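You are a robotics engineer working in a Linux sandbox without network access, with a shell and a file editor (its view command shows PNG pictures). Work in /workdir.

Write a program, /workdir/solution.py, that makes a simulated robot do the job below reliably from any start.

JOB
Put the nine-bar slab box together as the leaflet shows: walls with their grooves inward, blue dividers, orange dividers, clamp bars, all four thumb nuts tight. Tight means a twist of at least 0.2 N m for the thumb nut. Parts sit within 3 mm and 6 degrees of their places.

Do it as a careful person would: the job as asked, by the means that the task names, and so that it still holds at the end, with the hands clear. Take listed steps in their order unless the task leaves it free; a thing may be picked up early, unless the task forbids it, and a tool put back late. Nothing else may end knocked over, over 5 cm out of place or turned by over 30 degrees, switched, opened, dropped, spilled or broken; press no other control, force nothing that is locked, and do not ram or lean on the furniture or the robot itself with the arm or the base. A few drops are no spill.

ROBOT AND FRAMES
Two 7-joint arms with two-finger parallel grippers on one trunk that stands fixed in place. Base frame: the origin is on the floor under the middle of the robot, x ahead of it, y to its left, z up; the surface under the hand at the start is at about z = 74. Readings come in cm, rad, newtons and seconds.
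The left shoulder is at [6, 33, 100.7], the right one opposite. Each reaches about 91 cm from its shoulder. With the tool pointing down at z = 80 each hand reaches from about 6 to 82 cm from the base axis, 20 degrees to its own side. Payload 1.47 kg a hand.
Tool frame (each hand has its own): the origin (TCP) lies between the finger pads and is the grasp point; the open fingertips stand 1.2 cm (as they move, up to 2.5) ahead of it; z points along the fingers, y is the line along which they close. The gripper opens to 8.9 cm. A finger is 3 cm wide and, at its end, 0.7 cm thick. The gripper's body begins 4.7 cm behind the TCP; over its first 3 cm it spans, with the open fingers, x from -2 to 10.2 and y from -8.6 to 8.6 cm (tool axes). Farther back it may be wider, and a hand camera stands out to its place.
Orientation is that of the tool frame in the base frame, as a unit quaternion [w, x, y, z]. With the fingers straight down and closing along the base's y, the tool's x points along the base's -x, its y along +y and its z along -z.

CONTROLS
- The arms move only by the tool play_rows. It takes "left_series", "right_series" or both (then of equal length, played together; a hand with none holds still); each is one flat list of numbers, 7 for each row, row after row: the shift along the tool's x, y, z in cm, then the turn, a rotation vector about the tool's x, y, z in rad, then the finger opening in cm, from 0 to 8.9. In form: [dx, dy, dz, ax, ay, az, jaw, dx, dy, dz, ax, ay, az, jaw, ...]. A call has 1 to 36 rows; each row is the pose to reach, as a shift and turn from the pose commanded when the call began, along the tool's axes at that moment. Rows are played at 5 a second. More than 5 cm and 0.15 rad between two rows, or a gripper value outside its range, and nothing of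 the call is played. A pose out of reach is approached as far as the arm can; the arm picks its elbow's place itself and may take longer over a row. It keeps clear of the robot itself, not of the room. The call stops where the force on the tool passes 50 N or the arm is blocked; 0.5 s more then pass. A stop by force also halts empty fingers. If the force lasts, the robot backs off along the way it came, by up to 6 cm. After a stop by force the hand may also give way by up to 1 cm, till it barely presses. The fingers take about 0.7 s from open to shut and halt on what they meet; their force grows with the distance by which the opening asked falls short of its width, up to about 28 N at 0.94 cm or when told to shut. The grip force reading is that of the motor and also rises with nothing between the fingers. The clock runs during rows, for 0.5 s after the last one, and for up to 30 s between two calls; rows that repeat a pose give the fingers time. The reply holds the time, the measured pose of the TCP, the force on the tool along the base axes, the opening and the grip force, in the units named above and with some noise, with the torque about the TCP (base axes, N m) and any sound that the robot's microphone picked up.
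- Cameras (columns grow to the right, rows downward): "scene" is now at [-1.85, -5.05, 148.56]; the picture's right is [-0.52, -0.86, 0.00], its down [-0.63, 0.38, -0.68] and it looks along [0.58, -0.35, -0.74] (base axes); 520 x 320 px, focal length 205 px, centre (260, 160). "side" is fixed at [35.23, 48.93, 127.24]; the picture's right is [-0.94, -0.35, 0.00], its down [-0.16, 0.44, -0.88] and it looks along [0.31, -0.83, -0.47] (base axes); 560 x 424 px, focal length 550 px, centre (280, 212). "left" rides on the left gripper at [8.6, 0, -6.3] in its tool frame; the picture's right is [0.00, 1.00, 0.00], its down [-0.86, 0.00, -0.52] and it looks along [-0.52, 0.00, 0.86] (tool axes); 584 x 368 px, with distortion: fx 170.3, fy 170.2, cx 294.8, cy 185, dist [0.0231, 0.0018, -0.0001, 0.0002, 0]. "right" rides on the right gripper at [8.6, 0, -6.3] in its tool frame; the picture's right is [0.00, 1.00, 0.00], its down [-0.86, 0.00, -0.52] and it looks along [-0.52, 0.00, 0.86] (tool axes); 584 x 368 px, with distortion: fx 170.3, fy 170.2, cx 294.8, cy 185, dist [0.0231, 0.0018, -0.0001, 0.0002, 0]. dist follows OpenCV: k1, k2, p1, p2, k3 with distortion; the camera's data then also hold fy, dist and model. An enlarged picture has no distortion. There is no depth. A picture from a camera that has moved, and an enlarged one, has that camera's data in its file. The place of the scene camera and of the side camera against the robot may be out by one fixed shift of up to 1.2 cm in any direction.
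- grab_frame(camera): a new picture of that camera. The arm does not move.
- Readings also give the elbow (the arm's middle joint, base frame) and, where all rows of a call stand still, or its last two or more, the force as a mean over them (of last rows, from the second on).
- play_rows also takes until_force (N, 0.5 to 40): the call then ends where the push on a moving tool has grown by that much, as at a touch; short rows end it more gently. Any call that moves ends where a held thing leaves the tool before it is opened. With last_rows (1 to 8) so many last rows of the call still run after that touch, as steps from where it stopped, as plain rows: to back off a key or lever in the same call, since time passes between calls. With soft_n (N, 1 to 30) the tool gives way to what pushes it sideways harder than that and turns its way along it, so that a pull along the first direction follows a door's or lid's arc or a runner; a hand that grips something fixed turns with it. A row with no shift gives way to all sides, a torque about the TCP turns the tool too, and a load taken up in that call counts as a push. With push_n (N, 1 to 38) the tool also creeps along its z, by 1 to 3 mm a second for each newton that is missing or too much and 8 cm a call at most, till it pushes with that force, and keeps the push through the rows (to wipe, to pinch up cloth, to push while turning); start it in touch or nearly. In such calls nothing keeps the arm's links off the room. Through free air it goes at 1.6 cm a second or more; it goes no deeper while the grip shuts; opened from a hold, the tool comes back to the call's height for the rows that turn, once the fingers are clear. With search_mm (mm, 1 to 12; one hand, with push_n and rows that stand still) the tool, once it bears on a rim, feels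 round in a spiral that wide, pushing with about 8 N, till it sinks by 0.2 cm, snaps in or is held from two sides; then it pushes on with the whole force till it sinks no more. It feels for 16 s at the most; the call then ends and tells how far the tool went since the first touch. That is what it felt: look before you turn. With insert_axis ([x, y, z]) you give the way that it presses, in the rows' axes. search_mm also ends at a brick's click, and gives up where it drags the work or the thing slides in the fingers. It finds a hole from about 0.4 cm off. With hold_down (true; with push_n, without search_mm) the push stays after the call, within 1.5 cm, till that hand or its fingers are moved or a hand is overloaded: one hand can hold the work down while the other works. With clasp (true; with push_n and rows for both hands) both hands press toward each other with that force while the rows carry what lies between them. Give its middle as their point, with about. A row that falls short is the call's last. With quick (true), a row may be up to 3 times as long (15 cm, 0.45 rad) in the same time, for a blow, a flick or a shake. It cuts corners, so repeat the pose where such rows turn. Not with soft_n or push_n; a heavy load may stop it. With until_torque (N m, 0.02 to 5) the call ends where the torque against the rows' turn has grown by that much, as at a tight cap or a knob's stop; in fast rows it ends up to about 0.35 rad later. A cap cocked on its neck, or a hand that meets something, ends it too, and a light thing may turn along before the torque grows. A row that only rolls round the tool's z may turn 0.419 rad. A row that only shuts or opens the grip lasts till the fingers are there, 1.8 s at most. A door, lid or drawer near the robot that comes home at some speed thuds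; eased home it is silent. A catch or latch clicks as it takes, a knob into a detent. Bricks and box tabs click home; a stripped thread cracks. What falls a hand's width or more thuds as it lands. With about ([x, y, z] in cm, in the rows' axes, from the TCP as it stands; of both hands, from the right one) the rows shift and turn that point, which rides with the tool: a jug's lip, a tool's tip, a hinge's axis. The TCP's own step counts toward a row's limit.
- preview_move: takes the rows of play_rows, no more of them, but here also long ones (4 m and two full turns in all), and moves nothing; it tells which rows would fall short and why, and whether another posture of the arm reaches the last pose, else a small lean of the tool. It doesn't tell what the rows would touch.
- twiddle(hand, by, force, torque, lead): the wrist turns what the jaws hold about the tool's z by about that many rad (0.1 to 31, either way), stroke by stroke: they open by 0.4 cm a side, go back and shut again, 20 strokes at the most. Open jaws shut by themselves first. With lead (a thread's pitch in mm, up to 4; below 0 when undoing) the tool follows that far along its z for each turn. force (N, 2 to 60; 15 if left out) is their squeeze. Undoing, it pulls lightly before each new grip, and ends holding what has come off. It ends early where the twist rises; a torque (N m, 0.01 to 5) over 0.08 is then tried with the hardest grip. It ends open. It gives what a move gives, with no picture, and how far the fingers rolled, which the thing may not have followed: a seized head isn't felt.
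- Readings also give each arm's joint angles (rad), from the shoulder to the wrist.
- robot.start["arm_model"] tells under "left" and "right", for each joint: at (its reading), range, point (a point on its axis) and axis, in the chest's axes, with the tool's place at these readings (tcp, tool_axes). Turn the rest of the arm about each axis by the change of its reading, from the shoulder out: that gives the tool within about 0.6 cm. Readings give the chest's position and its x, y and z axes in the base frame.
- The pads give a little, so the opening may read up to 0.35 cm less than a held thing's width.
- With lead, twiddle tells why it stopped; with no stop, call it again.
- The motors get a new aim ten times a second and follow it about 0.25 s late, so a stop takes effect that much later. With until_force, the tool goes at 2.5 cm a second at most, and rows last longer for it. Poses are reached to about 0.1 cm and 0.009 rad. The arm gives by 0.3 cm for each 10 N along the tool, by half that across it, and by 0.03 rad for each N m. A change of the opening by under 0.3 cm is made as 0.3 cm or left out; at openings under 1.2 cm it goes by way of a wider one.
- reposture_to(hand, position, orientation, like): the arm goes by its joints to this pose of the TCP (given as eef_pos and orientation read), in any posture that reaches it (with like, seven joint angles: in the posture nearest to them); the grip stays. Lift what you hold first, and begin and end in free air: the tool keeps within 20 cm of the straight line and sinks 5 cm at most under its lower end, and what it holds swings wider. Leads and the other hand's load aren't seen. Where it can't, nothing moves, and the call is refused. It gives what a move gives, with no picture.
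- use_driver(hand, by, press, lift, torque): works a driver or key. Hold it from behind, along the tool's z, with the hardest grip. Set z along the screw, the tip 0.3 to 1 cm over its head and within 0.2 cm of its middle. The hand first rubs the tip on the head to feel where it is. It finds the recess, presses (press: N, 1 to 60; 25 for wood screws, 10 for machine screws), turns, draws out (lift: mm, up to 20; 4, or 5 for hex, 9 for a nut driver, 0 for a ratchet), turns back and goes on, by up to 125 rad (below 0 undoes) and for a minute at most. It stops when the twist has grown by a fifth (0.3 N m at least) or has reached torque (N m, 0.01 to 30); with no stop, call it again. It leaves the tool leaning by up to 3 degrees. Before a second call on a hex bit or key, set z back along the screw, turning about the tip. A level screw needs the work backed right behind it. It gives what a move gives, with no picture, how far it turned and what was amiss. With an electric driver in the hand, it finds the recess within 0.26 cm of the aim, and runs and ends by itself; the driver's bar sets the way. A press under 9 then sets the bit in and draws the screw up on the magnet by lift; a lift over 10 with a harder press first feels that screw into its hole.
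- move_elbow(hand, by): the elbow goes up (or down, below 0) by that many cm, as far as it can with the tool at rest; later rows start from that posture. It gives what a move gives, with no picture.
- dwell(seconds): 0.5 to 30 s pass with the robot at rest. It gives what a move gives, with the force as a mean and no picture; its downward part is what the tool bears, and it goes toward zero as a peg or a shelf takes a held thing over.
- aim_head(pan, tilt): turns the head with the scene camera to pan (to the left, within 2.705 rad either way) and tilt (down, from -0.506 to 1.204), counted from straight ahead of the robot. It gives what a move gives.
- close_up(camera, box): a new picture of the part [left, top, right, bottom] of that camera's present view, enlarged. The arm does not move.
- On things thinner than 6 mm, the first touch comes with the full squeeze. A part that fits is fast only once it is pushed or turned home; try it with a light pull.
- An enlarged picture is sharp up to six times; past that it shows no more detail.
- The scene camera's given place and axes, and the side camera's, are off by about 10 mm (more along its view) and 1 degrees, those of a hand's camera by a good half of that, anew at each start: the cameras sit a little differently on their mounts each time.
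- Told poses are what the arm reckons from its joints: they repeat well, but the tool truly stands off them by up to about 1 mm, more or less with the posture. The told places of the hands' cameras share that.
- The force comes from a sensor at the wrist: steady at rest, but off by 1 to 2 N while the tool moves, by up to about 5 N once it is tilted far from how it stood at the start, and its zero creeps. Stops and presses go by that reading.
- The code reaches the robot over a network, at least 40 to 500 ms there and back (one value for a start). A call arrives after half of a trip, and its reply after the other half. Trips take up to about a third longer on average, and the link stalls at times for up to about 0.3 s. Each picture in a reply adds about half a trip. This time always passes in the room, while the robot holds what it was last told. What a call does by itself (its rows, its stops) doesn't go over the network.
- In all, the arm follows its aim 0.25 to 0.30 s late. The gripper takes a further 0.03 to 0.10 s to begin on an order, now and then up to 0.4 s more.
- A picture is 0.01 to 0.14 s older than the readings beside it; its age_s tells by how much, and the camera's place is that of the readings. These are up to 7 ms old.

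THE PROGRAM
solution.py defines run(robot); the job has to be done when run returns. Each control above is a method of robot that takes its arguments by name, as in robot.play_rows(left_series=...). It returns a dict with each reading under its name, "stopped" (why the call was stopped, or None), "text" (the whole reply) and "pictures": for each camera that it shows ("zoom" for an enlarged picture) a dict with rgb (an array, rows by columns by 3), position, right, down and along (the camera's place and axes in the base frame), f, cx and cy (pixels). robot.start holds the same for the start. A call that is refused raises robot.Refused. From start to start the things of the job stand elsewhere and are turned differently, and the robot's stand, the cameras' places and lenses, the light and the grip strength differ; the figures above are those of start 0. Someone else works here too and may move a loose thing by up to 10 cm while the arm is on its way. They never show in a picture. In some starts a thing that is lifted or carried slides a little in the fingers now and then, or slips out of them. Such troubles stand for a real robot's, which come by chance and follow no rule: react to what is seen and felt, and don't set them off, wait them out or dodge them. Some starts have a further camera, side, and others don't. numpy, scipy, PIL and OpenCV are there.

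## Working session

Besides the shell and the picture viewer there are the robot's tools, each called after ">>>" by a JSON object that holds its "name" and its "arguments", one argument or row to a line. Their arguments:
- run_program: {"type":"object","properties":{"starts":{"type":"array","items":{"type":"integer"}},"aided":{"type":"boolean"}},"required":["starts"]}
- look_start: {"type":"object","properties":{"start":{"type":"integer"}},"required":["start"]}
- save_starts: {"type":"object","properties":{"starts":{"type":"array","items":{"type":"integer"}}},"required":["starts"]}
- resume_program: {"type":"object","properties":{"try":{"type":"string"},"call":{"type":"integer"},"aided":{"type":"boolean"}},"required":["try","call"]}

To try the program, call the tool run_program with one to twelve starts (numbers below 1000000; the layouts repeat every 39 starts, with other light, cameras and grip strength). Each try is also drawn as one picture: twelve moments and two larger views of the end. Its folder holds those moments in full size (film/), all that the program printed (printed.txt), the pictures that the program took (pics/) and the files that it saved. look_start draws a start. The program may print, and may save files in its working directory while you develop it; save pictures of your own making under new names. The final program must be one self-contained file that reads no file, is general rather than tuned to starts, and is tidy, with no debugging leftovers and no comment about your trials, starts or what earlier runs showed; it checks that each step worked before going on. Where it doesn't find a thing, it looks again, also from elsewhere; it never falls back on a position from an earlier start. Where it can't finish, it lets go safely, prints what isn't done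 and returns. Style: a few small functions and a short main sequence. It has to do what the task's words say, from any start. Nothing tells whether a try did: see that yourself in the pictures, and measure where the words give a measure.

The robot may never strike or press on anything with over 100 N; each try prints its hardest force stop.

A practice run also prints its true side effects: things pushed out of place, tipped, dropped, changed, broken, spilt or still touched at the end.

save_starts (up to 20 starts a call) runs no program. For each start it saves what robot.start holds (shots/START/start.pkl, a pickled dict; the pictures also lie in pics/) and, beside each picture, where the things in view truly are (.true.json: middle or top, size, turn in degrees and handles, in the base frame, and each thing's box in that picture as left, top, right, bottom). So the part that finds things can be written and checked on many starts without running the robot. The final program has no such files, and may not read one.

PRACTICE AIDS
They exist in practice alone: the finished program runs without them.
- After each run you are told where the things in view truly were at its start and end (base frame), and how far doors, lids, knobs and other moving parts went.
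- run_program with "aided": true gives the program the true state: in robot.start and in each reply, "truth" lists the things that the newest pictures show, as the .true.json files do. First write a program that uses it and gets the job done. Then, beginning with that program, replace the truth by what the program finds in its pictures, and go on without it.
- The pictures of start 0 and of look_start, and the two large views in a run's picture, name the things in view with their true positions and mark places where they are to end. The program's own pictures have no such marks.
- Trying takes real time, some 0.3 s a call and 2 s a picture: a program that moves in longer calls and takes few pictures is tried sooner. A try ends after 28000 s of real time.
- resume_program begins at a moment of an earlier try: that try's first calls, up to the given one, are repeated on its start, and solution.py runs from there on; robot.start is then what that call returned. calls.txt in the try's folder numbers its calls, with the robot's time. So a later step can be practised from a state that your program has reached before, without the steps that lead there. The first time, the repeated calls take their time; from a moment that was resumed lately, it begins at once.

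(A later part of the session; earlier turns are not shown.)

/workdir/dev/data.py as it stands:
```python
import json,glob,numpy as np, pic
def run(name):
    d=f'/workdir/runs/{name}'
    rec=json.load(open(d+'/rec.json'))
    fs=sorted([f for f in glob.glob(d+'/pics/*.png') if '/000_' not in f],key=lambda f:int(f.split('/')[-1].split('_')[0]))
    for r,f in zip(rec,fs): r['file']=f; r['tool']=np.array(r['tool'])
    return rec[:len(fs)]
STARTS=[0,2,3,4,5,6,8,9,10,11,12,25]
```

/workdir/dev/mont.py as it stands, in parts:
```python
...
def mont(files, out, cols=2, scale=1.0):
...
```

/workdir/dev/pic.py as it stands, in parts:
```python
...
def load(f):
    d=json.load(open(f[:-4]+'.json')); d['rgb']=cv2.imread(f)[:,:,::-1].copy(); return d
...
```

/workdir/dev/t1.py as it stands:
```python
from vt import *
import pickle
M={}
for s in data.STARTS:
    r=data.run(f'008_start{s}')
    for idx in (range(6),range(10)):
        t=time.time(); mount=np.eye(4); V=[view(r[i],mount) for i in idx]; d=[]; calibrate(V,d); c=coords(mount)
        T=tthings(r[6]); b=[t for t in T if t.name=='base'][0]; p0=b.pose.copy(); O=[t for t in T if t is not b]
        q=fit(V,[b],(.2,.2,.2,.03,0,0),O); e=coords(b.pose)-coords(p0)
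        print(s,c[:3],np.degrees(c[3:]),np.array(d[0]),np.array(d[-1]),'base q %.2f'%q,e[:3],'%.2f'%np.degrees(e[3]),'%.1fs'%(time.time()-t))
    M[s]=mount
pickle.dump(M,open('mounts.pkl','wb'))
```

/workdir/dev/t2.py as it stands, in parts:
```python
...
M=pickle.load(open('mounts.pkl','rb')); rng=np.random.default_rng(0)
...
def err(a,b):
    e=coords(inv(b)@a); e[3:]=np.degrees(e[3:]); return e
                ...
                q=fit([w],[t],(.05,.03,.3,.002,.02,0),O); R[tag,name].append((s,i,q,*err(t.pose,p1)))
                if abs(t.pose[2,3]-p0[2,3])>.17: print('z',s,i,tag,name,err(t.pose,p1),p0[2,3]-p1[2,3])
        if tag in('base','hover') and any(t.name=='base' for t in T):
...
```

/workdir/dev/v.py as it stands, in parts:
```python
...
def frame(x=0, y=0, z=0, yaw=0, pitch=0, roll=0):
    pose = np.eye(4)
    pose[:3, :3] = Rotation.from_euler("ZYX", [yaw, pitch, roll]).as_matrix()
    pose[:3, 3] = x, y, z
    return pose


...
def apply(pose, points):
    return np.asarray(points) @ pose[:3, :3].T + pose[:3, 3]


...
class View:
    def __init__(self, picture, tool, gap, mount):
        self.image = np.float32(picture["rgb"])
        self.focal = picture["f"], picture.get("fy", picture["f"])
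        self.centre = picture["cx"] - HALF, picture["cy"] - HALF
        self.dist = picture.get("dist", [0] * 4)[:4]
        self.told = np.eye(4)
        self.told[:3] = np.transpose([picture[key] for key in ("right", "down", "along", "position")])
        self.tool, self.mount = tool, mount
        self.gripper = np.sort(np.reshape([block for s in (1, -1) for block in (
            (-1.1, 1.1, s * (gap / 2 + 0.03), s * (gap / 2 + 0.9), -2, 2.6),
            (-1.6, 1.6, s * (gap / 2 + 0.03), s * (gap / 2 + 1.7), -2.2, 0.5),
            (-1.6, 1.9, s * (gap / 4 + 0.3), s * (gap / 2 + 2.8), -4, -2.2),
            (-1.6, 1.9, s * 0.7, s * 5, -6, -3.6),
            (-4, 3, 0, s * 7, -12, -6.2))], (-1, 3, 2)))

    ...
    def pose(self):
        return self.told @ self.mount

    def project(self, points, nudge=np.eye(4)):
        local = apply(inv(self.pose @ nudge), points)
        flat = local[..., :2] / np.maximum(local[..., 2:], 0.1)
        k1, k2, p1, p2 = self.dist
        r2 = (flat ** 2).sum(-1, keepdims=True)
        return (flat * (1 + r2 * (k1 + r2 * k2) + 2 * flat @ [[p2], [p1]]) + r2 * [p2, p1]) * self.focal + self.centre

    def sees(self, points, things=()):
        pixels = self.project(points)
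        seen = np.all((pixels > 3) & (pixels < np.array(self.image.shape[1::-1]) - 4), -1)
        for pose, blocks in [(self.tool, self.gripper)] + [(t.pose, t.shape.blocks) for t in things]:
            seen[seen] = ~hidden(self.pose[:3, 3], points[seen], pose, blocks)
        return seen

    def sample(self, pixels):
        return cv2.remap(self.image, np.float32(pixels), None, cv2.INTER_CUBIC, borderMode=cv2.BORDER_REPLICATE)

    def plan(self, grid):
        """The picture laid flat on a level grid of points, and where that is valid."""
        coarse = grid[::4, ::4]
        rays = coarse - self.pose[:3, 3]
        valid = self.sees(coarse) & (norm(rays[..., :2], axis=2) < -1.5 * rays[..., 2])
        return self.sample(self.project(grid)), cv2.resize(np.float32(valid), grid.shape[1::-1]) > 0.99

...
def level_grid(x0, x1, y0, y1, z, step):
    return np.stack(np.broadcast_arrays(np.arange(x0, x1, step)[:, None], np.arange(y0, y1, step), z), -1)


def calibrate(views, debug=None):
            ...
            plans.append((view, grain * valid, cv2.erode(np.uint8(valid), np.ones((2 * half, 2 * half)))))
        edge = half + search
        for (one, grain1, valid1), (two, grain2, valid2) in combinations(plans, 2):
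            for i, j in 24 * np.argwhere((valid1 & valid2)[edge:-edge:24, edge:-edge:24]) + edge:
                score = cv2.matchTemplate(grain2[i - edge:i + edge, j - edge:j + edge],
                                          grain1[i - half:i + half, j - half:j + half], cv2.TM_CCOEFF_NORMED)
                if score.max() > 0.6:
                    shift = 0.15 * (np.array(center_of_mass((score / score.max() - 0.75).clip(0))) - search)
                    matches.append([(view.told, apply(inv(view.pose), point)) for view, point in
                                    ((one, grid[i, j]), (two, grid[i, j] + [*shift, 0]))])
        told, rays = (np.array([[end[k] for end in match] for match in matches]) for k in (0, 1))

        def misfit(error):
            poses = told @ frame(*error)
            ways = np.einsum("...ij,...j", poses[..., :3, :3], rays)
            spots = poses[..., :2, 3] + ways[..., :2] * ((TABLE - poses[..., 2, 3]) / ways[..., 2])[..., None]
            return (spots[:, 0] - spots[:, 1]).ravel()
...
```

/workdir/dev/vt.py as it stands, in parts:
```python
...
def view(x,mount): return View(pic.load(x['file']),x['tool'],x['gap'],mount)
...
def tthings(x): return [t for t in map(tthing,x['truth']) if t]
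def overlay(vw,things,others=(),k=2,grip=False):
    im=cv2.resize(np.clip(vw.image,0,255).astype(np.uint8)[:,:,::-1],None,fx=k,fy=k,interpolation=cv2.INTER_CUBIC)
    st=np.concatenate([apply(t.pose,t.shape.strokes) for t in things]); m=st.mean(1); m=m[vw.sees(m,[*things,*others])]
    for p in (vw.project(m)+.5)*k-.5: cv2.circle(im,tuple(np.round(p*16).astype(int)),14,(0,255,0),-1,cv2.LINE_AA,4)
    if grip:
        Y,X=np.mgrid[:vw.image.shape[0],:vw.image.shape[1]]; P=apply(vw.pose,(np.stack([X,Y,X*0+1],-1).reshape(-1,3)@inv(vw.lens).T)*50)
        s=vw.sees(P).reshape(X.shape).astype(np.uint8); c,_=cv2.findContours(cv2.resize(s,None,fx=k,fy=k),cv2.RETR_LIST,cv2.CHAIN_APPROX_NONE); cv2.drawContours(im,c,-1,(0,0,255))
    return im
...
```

```bash
cd /workdir/dev; python3 - <<'EOF'
s=open('v.py').read()
s=s.replace('''        self.told = np.eye(4)
        self.told[:3] = np.transpose([picture[key] for key in ("right", "down", "along", "position")])
''','').replace("self.told @ self.mount","self.tool @ self.mount").replace("view.told","view.tool")
open('v.py','w').write(s)
s=open('data.py').read()
s=s.replace("    return rec[:len(fs)]","""    rec=rec[:len(fs)]
    for r in rec:
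        p=json.load(open(r['file'][:-3]+'json')); T=np.eye(4); T[:3]=np.transpose([p[k] for k in ('right','down','along','position')]); r['read']=r['tool']; r['tool']=T@np.linalg.inv(NOMINAL)
    off=np.median([(r['read']-r['tool'])[:3,3] for r in rec],0)
    for r in rec: r['tool'][:3,3]+=off
    return rec""").replace("def run(","from v import frame\nNOMINAL=frame(8.6,0,-6.3,np.pi/2,0,np.radians(-31.16))\ndef run(")
open('data.py','w').write(s)
s=open('t1.py').read().replace("mount=np.eye(4)","mount=data.NOMINAL.copy()").replace("(range(6),range(10))","(range(10),)"); open('t1.py','w').write(s)
s=open('t2.py').read().replace("if abs(t.pose[2,3]-p0[2,3])>.17","if 0"); open('t2.py','w').write(s)
EOF
python3 t1.py; python3 t2.py; cat ../runs/008_start0/pics/*zoom.json | head -c 600
```

```text
0 [ 9.04 -0.01 -7.24] [ 89.69  -0.68 -31.55] [2231.      0.5     0.15] [2102.      0.84    0.05] base q 0.66 [0.1  0.03 0.05] 0.05 5.0s
2 [ 8.75 -0.12 -5.54] [ 90.04   0.31 -31.33] [1855.      0.55    0.12] [1722.      0.78    0.04] base q 0.58 [ 0.06 -0.   -0.01] -0.40 4.6s
3 [ 9.31  0.36 -6.55] [ 89.79   0.45 -30.76] [2349.      0.46    0.17] [2310.      0.76    0.07] base q 0.46 [ 0.09  0.01 -0.02] 0.32 5.1s
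4 [ 8.33 -0.23 -6.1 ] [ 90.04  -0.11 -30.69] [2036.      0.48    0.16] [1847.      0.78    0.05] base q 0.60 [ 0.03 -0.04 -0.03] -0.18 4.7s
5 [ 9.26 -0.85 -7.28] [ 89.44  -0.1  -31.37] [1994.      0.51    0.15] [2062.      0.84    0.04] base q 0.61 [-0.05  0.05 -0.1 ] 0.08 4.9s
6 [ 8.64 -0.22 -5.48] [ 90.12  -0.22 -30.96] [1989.      0.42    0.21] [1902.      0.74    0.06] base q 0.41 [ 0.04  0.01 -0.04] 0.19 4.8s
8 [ 7.98  0.34 -5.73] [ 90.09  -0.71 -31.49] [2301.      0.46    0.18] [2019.      0.84    0.05] base q 0.57 [-0.06 -0.02 -0.1 ] -0.33 4.6s
9 [ 8.87 -0.34 -6.94] [ 89.82  -0.19 -31.3 ] [2300.      0.45    0.18] [2234.      0.83    0.04] base q 0.56 [ 0.03 -0.03 -0.07] 0.50 4.7s
10 [ 9.13  0.59 -6.86] [ 90.14  -0.03 -31.49] [2353.      0.62    0.09] [2394.      0.84    0.03] base q 0.52 [ 0.01 -0.03 -0.06] 0.40 4.9s
11 [ 8.62 -0.36 -5.1 ] [ 90.36  -0.21 -31.71] [2244.      0.47    0.17] [2100.      0.78    0.05] base q 0.40 [-0.02 -0.09 -0.1 ] -0.29 4.6s
12 [ 8.04 -0.25 -5.56] [ 90.68  -0.13 -31.44] [2313.      0.44    0.19] [1921.      0.8     0.04] base q 0.57 [-0.03  0.02 -0.08] 0.43 4.5s
25 [ 9.55  0.24 -7.39] [ 89.37   0.06 -30.82] [2164.      0.54    0.13] [2136.      0.81    0.05] base q 0.61 [-0.02 -0.01 -0.02] 0.08 4.7s
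box base                     118 q 0.00 0.70 med [-0.03  0.03 -0.    0.1  -0.  ] rms [0.06 0.12 0.   0.33 0.  ] worst [ 3 27] [-0.09  0.65]
box blue divider             16 q 0.55 0.67 med [-0.   -0.02 -0.    0.03 -0.  ] rms [0.03 0.06 0.   0.1  0.  ] worst [ 0 73] [ 0.01 -0.15]
box clamp bar                16 q 0.63 0.76 med [-0.01  0.01 -0.    0.04 -0.  ] rms [0.03 0.08 0.   0.14 0.  ] worst [ 3 95] [ 0.01 -0.21]
box long wall                16 q 0.43 0.62 med [-0.01 -0.05 -0.    0.01 -0.  ] rms [0.05 0.13 0.   0.58 0.  ] worst [ 8 23] [ 0.03 -0.3 ]
box orange divider           15 q 0.56 0.70 med [ 0.01  0.02 -0.   -0.03 -0.  ] rms [0.05 0.05 0.   0.08 0.  ] worst [ 0 82] [0.16 0.  ]
box short wall               16 q 0.55 0.68 med [ 0.02  0.03 -0.   -0.04 -0.  ] rms [0.09 0.05 0.   0.16 0.  ] worst [ 8 50] [-0.17  0.05]
box thumb nut                25 q 0.63 0.75 med [-0.02  0.01 -0.    0.05  0.  ] rms [0.06 0.07 0.   0.15 0.  ] worst [  8 129] [-0.15  0.03]
held blue divider            17 q 0.53 0.71 med [-0.03 -0.02  0.    0.01 -0.  ] rms [0.06 0.05 0.02 0.18 0.  ] worst [ 8 62] [-0.14 -0.06]
held clamp bar               34 q 0.55 0.78 med [-0.01  0.02 -0.05  0.02 -0.  ] rms [0.06 0.04 0.06 0.16 0.  ] worst [12 12] [-0.18  0.01]
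held long wall               16 q 0.63 0.71 med [ 0.02 -0.02 -0.04  0.01  0.  ] rms [0.07 0.04 0.07 0.14 0.  ] worst [ 9 38] [ 0.17 -0.04]
held orange divider          17 q 0.67 0.80 med [-0.    0.02  0.01  0.07  0.  ] rms [0.09 0.04 0.02 0.09 0.  ] worst [ 0 89] [0.22 0.03]
held short wall              18 q 0.61 0.67 med [ 0.   -0.03 -0.02  0.05  0.  ] rms [0.08 0.04 0.04 0.14 0.  ] worst [10 36] [ 0.22 -0.05]
held thumb nut               35 q 0.51 0.88 med [-0.   -0.02 -0.02  0.    0.  ] rms [0.05 0.04 0.03 0.   0.  ] worst [  8 141] [0.18 0.02]
hover blue divider           16 q 0.60 0.73 med [-0.01  0.01 -0.15  0.04  0.02] rms [0.05 0.02 0.18 0.11 1.23] worst [ 0 64] [0.12 0.01]
hover clamp bar              31 q 0.72 0.84 med [ 0.01  0.   -0.05  0.03  0.2 ] rms [0.04 0.01 0.11 0.08 0.36] worst [ 3 95] [-0.1   0.01]
hover long wall              16 q 0.63 0.73 med [ 0.01 -0.   -0.12  0.05 -0.05] rms [0.04 0.01 0.2  0.1  0.62] worst [ 9 31] [ 0.09 -0.01]
hover orange divider         15 q 0.61 0.77 med [ 0.   -0.    0.15  0.02  0.03] rms [0.09 0.01 0.22 0.04 0.65] worst [ 0 91] [0.18 0.01]
hover short wall             16 q 0.57 0.68 med [-0.01  0.   -0.02  0.01  0.02] rms [0.05 0.01 0.1  0.08 1.02] worst [ 0 46] [ 0.13 -0.01]
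hover thumb nut              30 q 0.69 0.83 med [ 0.02  0.   -0.04  0.    0.01] rms [0.04 0.01 0.04 0.   0.96] worst [  8 148] [-0.06 -0.02]
hoverzoom thumb nut          27 q 0.00 0.00 med [0. 0. 0. 0. 0.] rms [0. 0. 0. 0. 0.] worst [  2 114] [-0.  0.]
pre blue divider             17 q 0.61 0.78 med [ 0.04  0.04 -0.    0.03 -0.  ] rms [0.09 0.05 0.   0.22 0.  ] worst [25 71] [0.15 0.05]
pre clamp bar                35 q 0.59 0.83 med [ 0.03 -0.   -0.    0.02 -0.  ] rms [0.06 0.06 0.   0.25 0.  ] worst [12 10] [ 0.18 -0.02]
pre long wall                16 q 0.58 0.79 med [-0.08 -0.04 -0.    0.05  0.  ] rms [0.14 0.06 0.   0.16 0.  ] worst [12 36] [-0.21 -0.08]
pre orange divider           17 q 0.62 0.84 med [-0.04  0.    0.    0.    0.  ] rms [0.12 0.05 0.   0.14 0.  ] worst [10 84] [ 0.26 -0.  ]
pre short wall               18 q 0.59 0.77 med [-0.09 -0.03 -0.   -0.02 -0.  ] rms [0.23 0.06 0.   0.18 0.  ] worst [10 34] [-0.44 -0.07]
pre thumb nut                44 q 0.27 0.75 med [ 0.02 -0.02 -0.   -0.16 -0.  ] rms [0.15 0.1  0.   0.57 0.  ] worst [  8 139] [-0.89 -0.21]
{"position": [46.88, -11.49, 84.26], "right": [1.0, -0.0004, -0.0051], "down": [0.0022, -0.8557, 0.5175], "along": [-0.0045, -0.5175, -0.8557], "f": 346.5, "cx": 291.6, "cy": 331.0, "age_s": 0.108}{"position": [63.5, -19.9, 91.45], "right": [1.0, 0.0006, 0.0007], "down": [0.0002, -0.856, 0.5169], "along": [0.0009, -0.5169, -0.856], "f": 346.5, "cx": 291.6, "cy": 331.0, "age_s": 0.088}{"position": [71.43, -19.82, 91.54], "right": [1.0, -0.0009, -0.0012], "down": [-0.0001, -0.8539, 0.5204], "along": [-0.0016, -0.5204, -0.8539], "f": 346.5, "cx": 291.6, "cy": 331.0, "age_s": 0.106}{"position": [7
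```

```bash
cd /workdir/dev; cat > t3.py <<'EOF'
from t2 import *
ims=[]
for s,i in ((10,34),(10,36),(12,36),(12,38),(12,40),(25,71),(25,73),(25,75),(10,84),(10,86),(12,110),(12,128)):
    x=data.run(f'008_start{s}')[i]; tag,_,name=x['tag'].partition(' '); T=tthings(x); w=view(x,M[s].copy())
    t=min([t for t in T if t.name==name],key=lambda t:norm(t.pose[:3,3]-x['tool'][:3,3])); O=[o for o in T if o is not t]; p0=t.pose.copy()
    q=fit([w],[t],(.2,.2,0,.03,0,0),O); print(x['tag'],q,err(t.pose,p0))
    ims.append(overlay(w,[t],O,2,True)[:,480:700])
mont.mont(ims,'/tmp/m.png',6)
EOF
python3 t3.py
```

```text
pre short wall 0.6845457323476731 [-0.19 -0.07 -0.   -0.07  0.    0.  ]Traceback (most recent call last):
  File "/workdir/dev/t3.py", line 7, in <module>
    ims.append(overlay(w,[t],O,2,True)[:,480:700])
               ~~~~~~~^^^^^^^^^^^^^^^^
  File "/workdir/dev/vt.py", line 19, in overlay
    Y,X=np.mgrid[:vw.image.shape[0],:vw.image.shape[1]]; P=apply(vw.pose,(np.stack([X,Y,X*0+1],-1).reshape(-1,3)@inv(vw.lens).T)*50)
                                                                                                                     ^^^^^^^
AttributeError: 'View' object has no attribute 'lens'
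```

View /tmp/m.png

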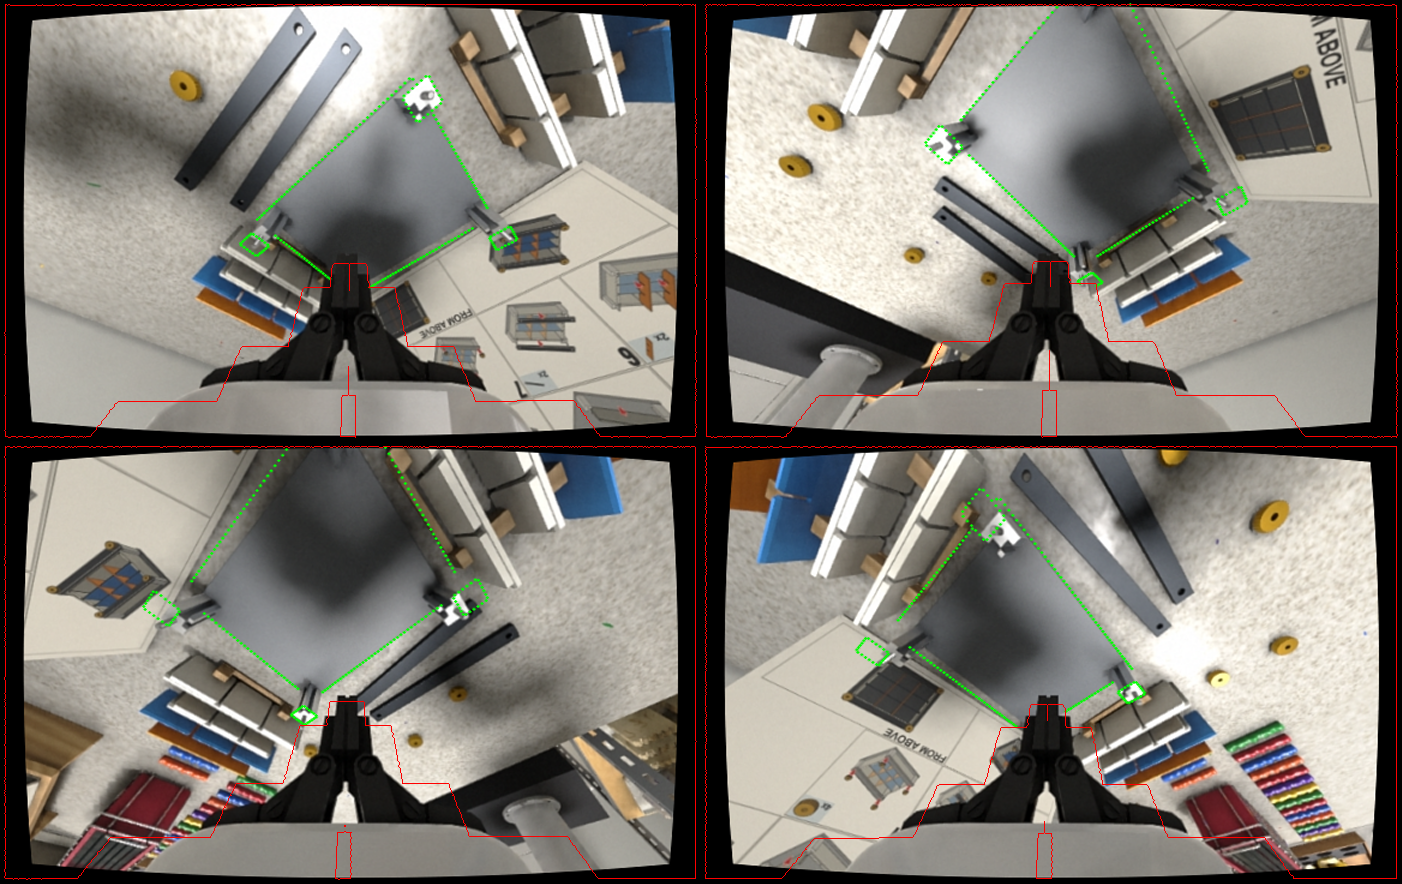

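```bash
cd /workdir/dev; rm /tmp/m.png; sed -i 's/inv(vw.lens)/inv([[vw.focal[0],0,vw.centre[0]],[0,vw.focal[1],vw.centre[1]],[0,0,1]])/' vt.py; python3 t3.py
```

```text
pre short wall 0.6845457323476731 [-0.19 -0.07 -0.   -0.07  0.    0.  ]
held short wall 0.5861099477154447 [ 0.18 -0.   -0.   -0.07  0.   -0.  ]
pre long wall 0.7577291496257554 [-0.2  -0.08 -0.   -0.05  0.    0.  ]
held long wall 0.692224378420089 [ 0.21 -0.06 -0.    0.08  0.   -0.  ]
hover long wall 0.636239270125132 [-0.22 -0.07 -0.   -0.01 -0.   -0.  ]
pre blue divider 0.8456804746743475 [ 0.16  0.05 -0.    0.02  0.   -0.  ]
held blue divider 0.6106138111079559 [ 0.11  0.01 -0.   -0.19  0.    0.  ]
hover blue divider 0.606566147295511 [ 0.15  0.07 -0.    0.26 -0.   -0.  ]
pre orange divider 0.6257742875376947 [ 0.26 -0.    0.   -0.38  0.    0.  ]
held orange divider 0.6768590631172272 [-0.12  0.01  0.   -0.    0.    0.  ]
held clamp bar 0.8398818543909653 [ 0.13 -0.06 -0.   -0.22 -0.    0.  ]
held thumb nut 0.792318794082952 [ 0.07 -0.07 -0.    0.    0.   -0.  ]
```

View /tmp/m.png

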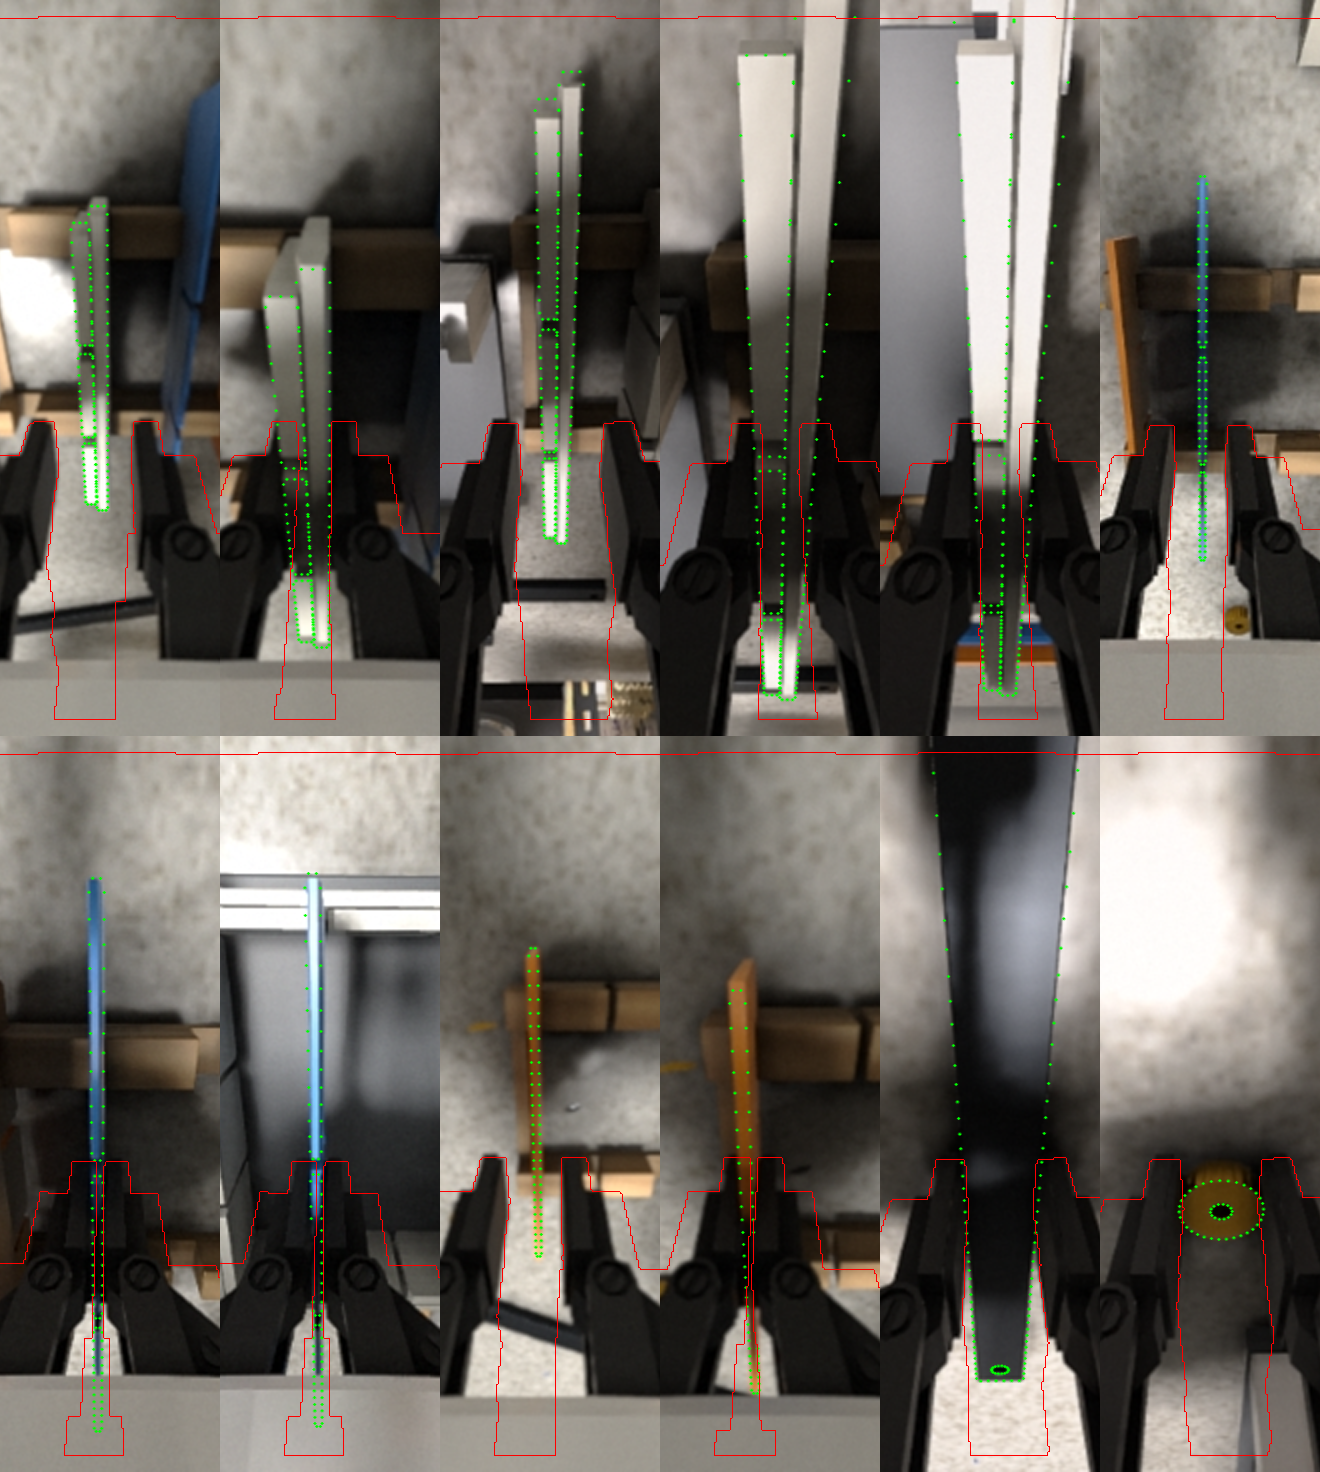

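```bash
cd /workdir/dev; cat > t4.py <<'EOF'
from t2 import *
# mean ortho images of parts in the rack, top face and groove face, folded about the middle
acc=collections.defaultdict(lambda:[0,0])
for s in data.STARTS:
    r=data.run(f'008_start{s}')
    for i,x in enumerate(r):
        if x['tag'].split()[0] not in('calib','base','pre','at','after'): continue
        T=tthings(x); w=None
        for t in T:
            if t.name.split()[-1] not in('wall','divider') or abs(t.pose[0,3]-68.9)>.01 or abs(t.pose[2,3]-77.08)>.05: continue
            w=w or view(x,M[s]); eye=apply(inv(t.pose),w.pose[:3,3]); h=t.shape.blocks[0,2,1]; th=t.shape.blocks[:,1].max()
            for face in('top','side'):
                g=level_grid(-10.5,10.51,-.8,.81,h,0.02)
                if face=='side':
                    if abs(eye[1])<3 or ('wall' in t.name and eye[1]>0): continue
                    g=np.stack([g[...,0],g[...,0]*0+th*np.sign(eye[1]),h-.6+g[...,1]],-1)
                elif abs(eye[1])>5: continue
                P=apply(t.pose,g); d=norm(P[:,40]-w.pose[:3,3],axis=1)
                ok=w.sees(P[:,40],[o for o in T if o is not t])&(d<22)&(w.project(P[:,40])[:,1]<300)&(abs(g[:,40,0]-eye[0])<eye[2])
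                if not ok.any(): continue
                im=w.sample(w.project(P)); wt=(ok/d**3)[:,None,None]
                a=acc[t.name,face]; a[0]=a[0]+im*wt+(im*wt)[::-1]; a[1]=a[1]+wt+wt[::-1]
ims=[]
for k in sorted(acc):
    im=(acc[k][0]/(acc[k][1]+1e-12))[525:].transpose(1,0,2)[::-1]
    for nm,rows in ((('+y',slice(17,33)),('-y',slice(47,63))) if k[1]=='top' and 'wall' in k[0] else (('',slice(37,44) if k[1]=='top' else slice(50,80)),)):
        p=im[rows].mean(0); g=norm(np.gradient(p,axis=0),axis=1); pk=[(round(j*.02,2),round(float(g[j]),1)) for j in range(1,len(g)-1) if g[j]>g[j-1] and g[j]>=g[j+1] and g[j]>.25*g.max()]; print(k,nm,pk)
    if k[1]=='top':
        p=im[:,220:330].mean(1); g=norm(np.gradient(p,axis=0),axis=1); print('   y',[(round(.8-j*.02,2),round(float(g[j]),1)) for j in range(1,len(g)-1) if g[j]>g[j-1] and g[j]>=g[j+1] and g[j]>.25*g.max()])
    im=cv2.resize(im.clip(0,255).astype(np.uint8)[:,:,::-1],None,fx=1.3,fy=1.3)
    for c in range(11): im[:5,int(c*65)]=(0,0,255)
    ims.append(im)
mont.mont(ims,'/tmp/m.png',2)
EOF
python3 t4.py
```

```text
('blue divider', 'side')  [(9.82, 12.4), (9.9, 7.4), (10.38, 4.7)]
('blue divider', 'top')  [(0.22, 2.6), (3.52, 3.9), (9.18, 2.3), (9.84, 9.0), (10.28, 3.7)]
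   y [(0.3, 4.4), (0.08, 6.7), (-0.06, 6.2), (-0.16, 5.0), (-0.28, 3.8)]
('long wall', 'side')  [(2.9, 8.1), (3.3, 8.4), (5.56, 14.3), (7.7, 6.1), (8.4, 19.1)]
('long wall', 'top') +y [(0.14, 10.2), (9.28, 7.0), (9.76, 27.5), (9.86, 9.4), (10.26, 9.3)]
('long wall', 'top') -y [(0.06, 4.4), (0.14, 9.6), (0.26, 4.2), (0.52, 4.3), (0.6, 4.5), (3.54, 14.9), (8.98, 5.0), (9.08, 14.7), (9.14, 10.3), (9.24, 8.5), (9.34, 6.9), (9.38, 4.6), (10.26, 6.8), (10.46, 3.9)]
   y [(0.64, 14.8), (0.48, 12.2), (0.16, 11.3), (0.08, 7.4), (0.02, 5.7), (-0.06, 13.1), (-0.54, 16.3), (-0.68, 16.1)]
('orange divider', 'side')  [(7.7, 14.1), (7.76, 17.9)]
('orange divider', 'top')  [(7.78, 9.1), (9.32, 2.6), (10.28, 2.9), (10.32, 2.5)]
   y [(0.24, 4.5), (0.12, 7.0), (-0.1, 9.4), (-0.22, 10.2)]
('short wall', 'side')  [(0.24, 4.0), (7.16, 7.7), (7.28, 4.4), (7.42, 4.3), (7.68, 7.6), (7.88, 10.1), (7.96, 3.1), (8.02, 2.8), (8.1, 3.8), (9.38, 2.8), (9.42, 4.3), (10.32, 6.1)]
('short wall', 'top') +y [(0.04, 3.7), (0.14, 3.9), (0.26, 9.9), (0.48, 5.0), (0.6, 5.8), (0.78, 2.8), (7.5, 3.2), (7.58, 10.0), (7.78, 8.6), (8.28, 3.0), (9.04, 3.5), (9.1, 3.3), (9.24, 4.3), (9.46, 2.7), (9.52, 2.8), (10.24, 5.2)]
('short wall', 'top') -y [(0.04, 3.5), (0.14, 3.5), (0.26, 9.7), (0.48, 4.6), (0.6, 5.1), (2.0, 4.5), (2.84, 13.7), (6.98, 10.5), (7.28, 3.7)]
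   y [(0.64, 9.3), (0.48, 13.8), (0.16, 9.5), (0.08, 4.0), (0.02, 5.8), (-0.06, 10.8), (-0.54, 11.8), (-0.66, 12.6)]
```

View /tmp/m.png

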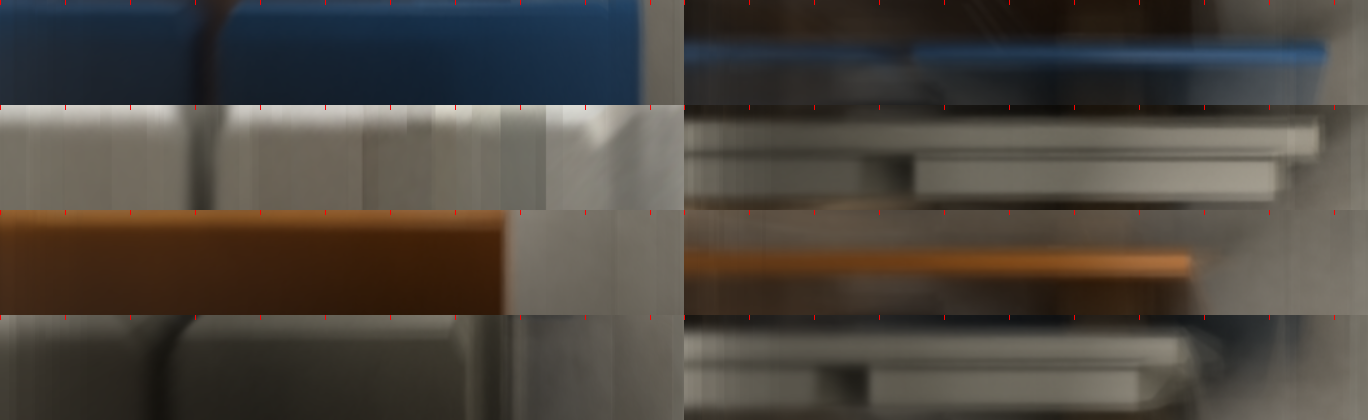

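```bash
cd /workdir/dev; cat > t5.py <<'EOF'
from t2 import *
import warnings; warnings.simplefilter('ignore')
ims=[]
for s in (3,6,11):
    r=data.run(f'008_start{s}'); V=[view(r[i],M[s]) for i in range(6)]
    for z in (75.1,79.55):
        g=level_grid(25,92,-80,20,z,0.15)
        P=[w.plan(g) for w in V]
        m=np.nanmedian([np.where(ok[...,None],im,np.nan) for im,ok in P],0)
        ims.append(np.nan_to_num(m).clip(0,255).astype(np.uint8)[::-1,::-1,::-1])
mont.mont(ims,'/tmp/m.png',2)
EOF
python3 t5.py
```

```text
(no output)
```

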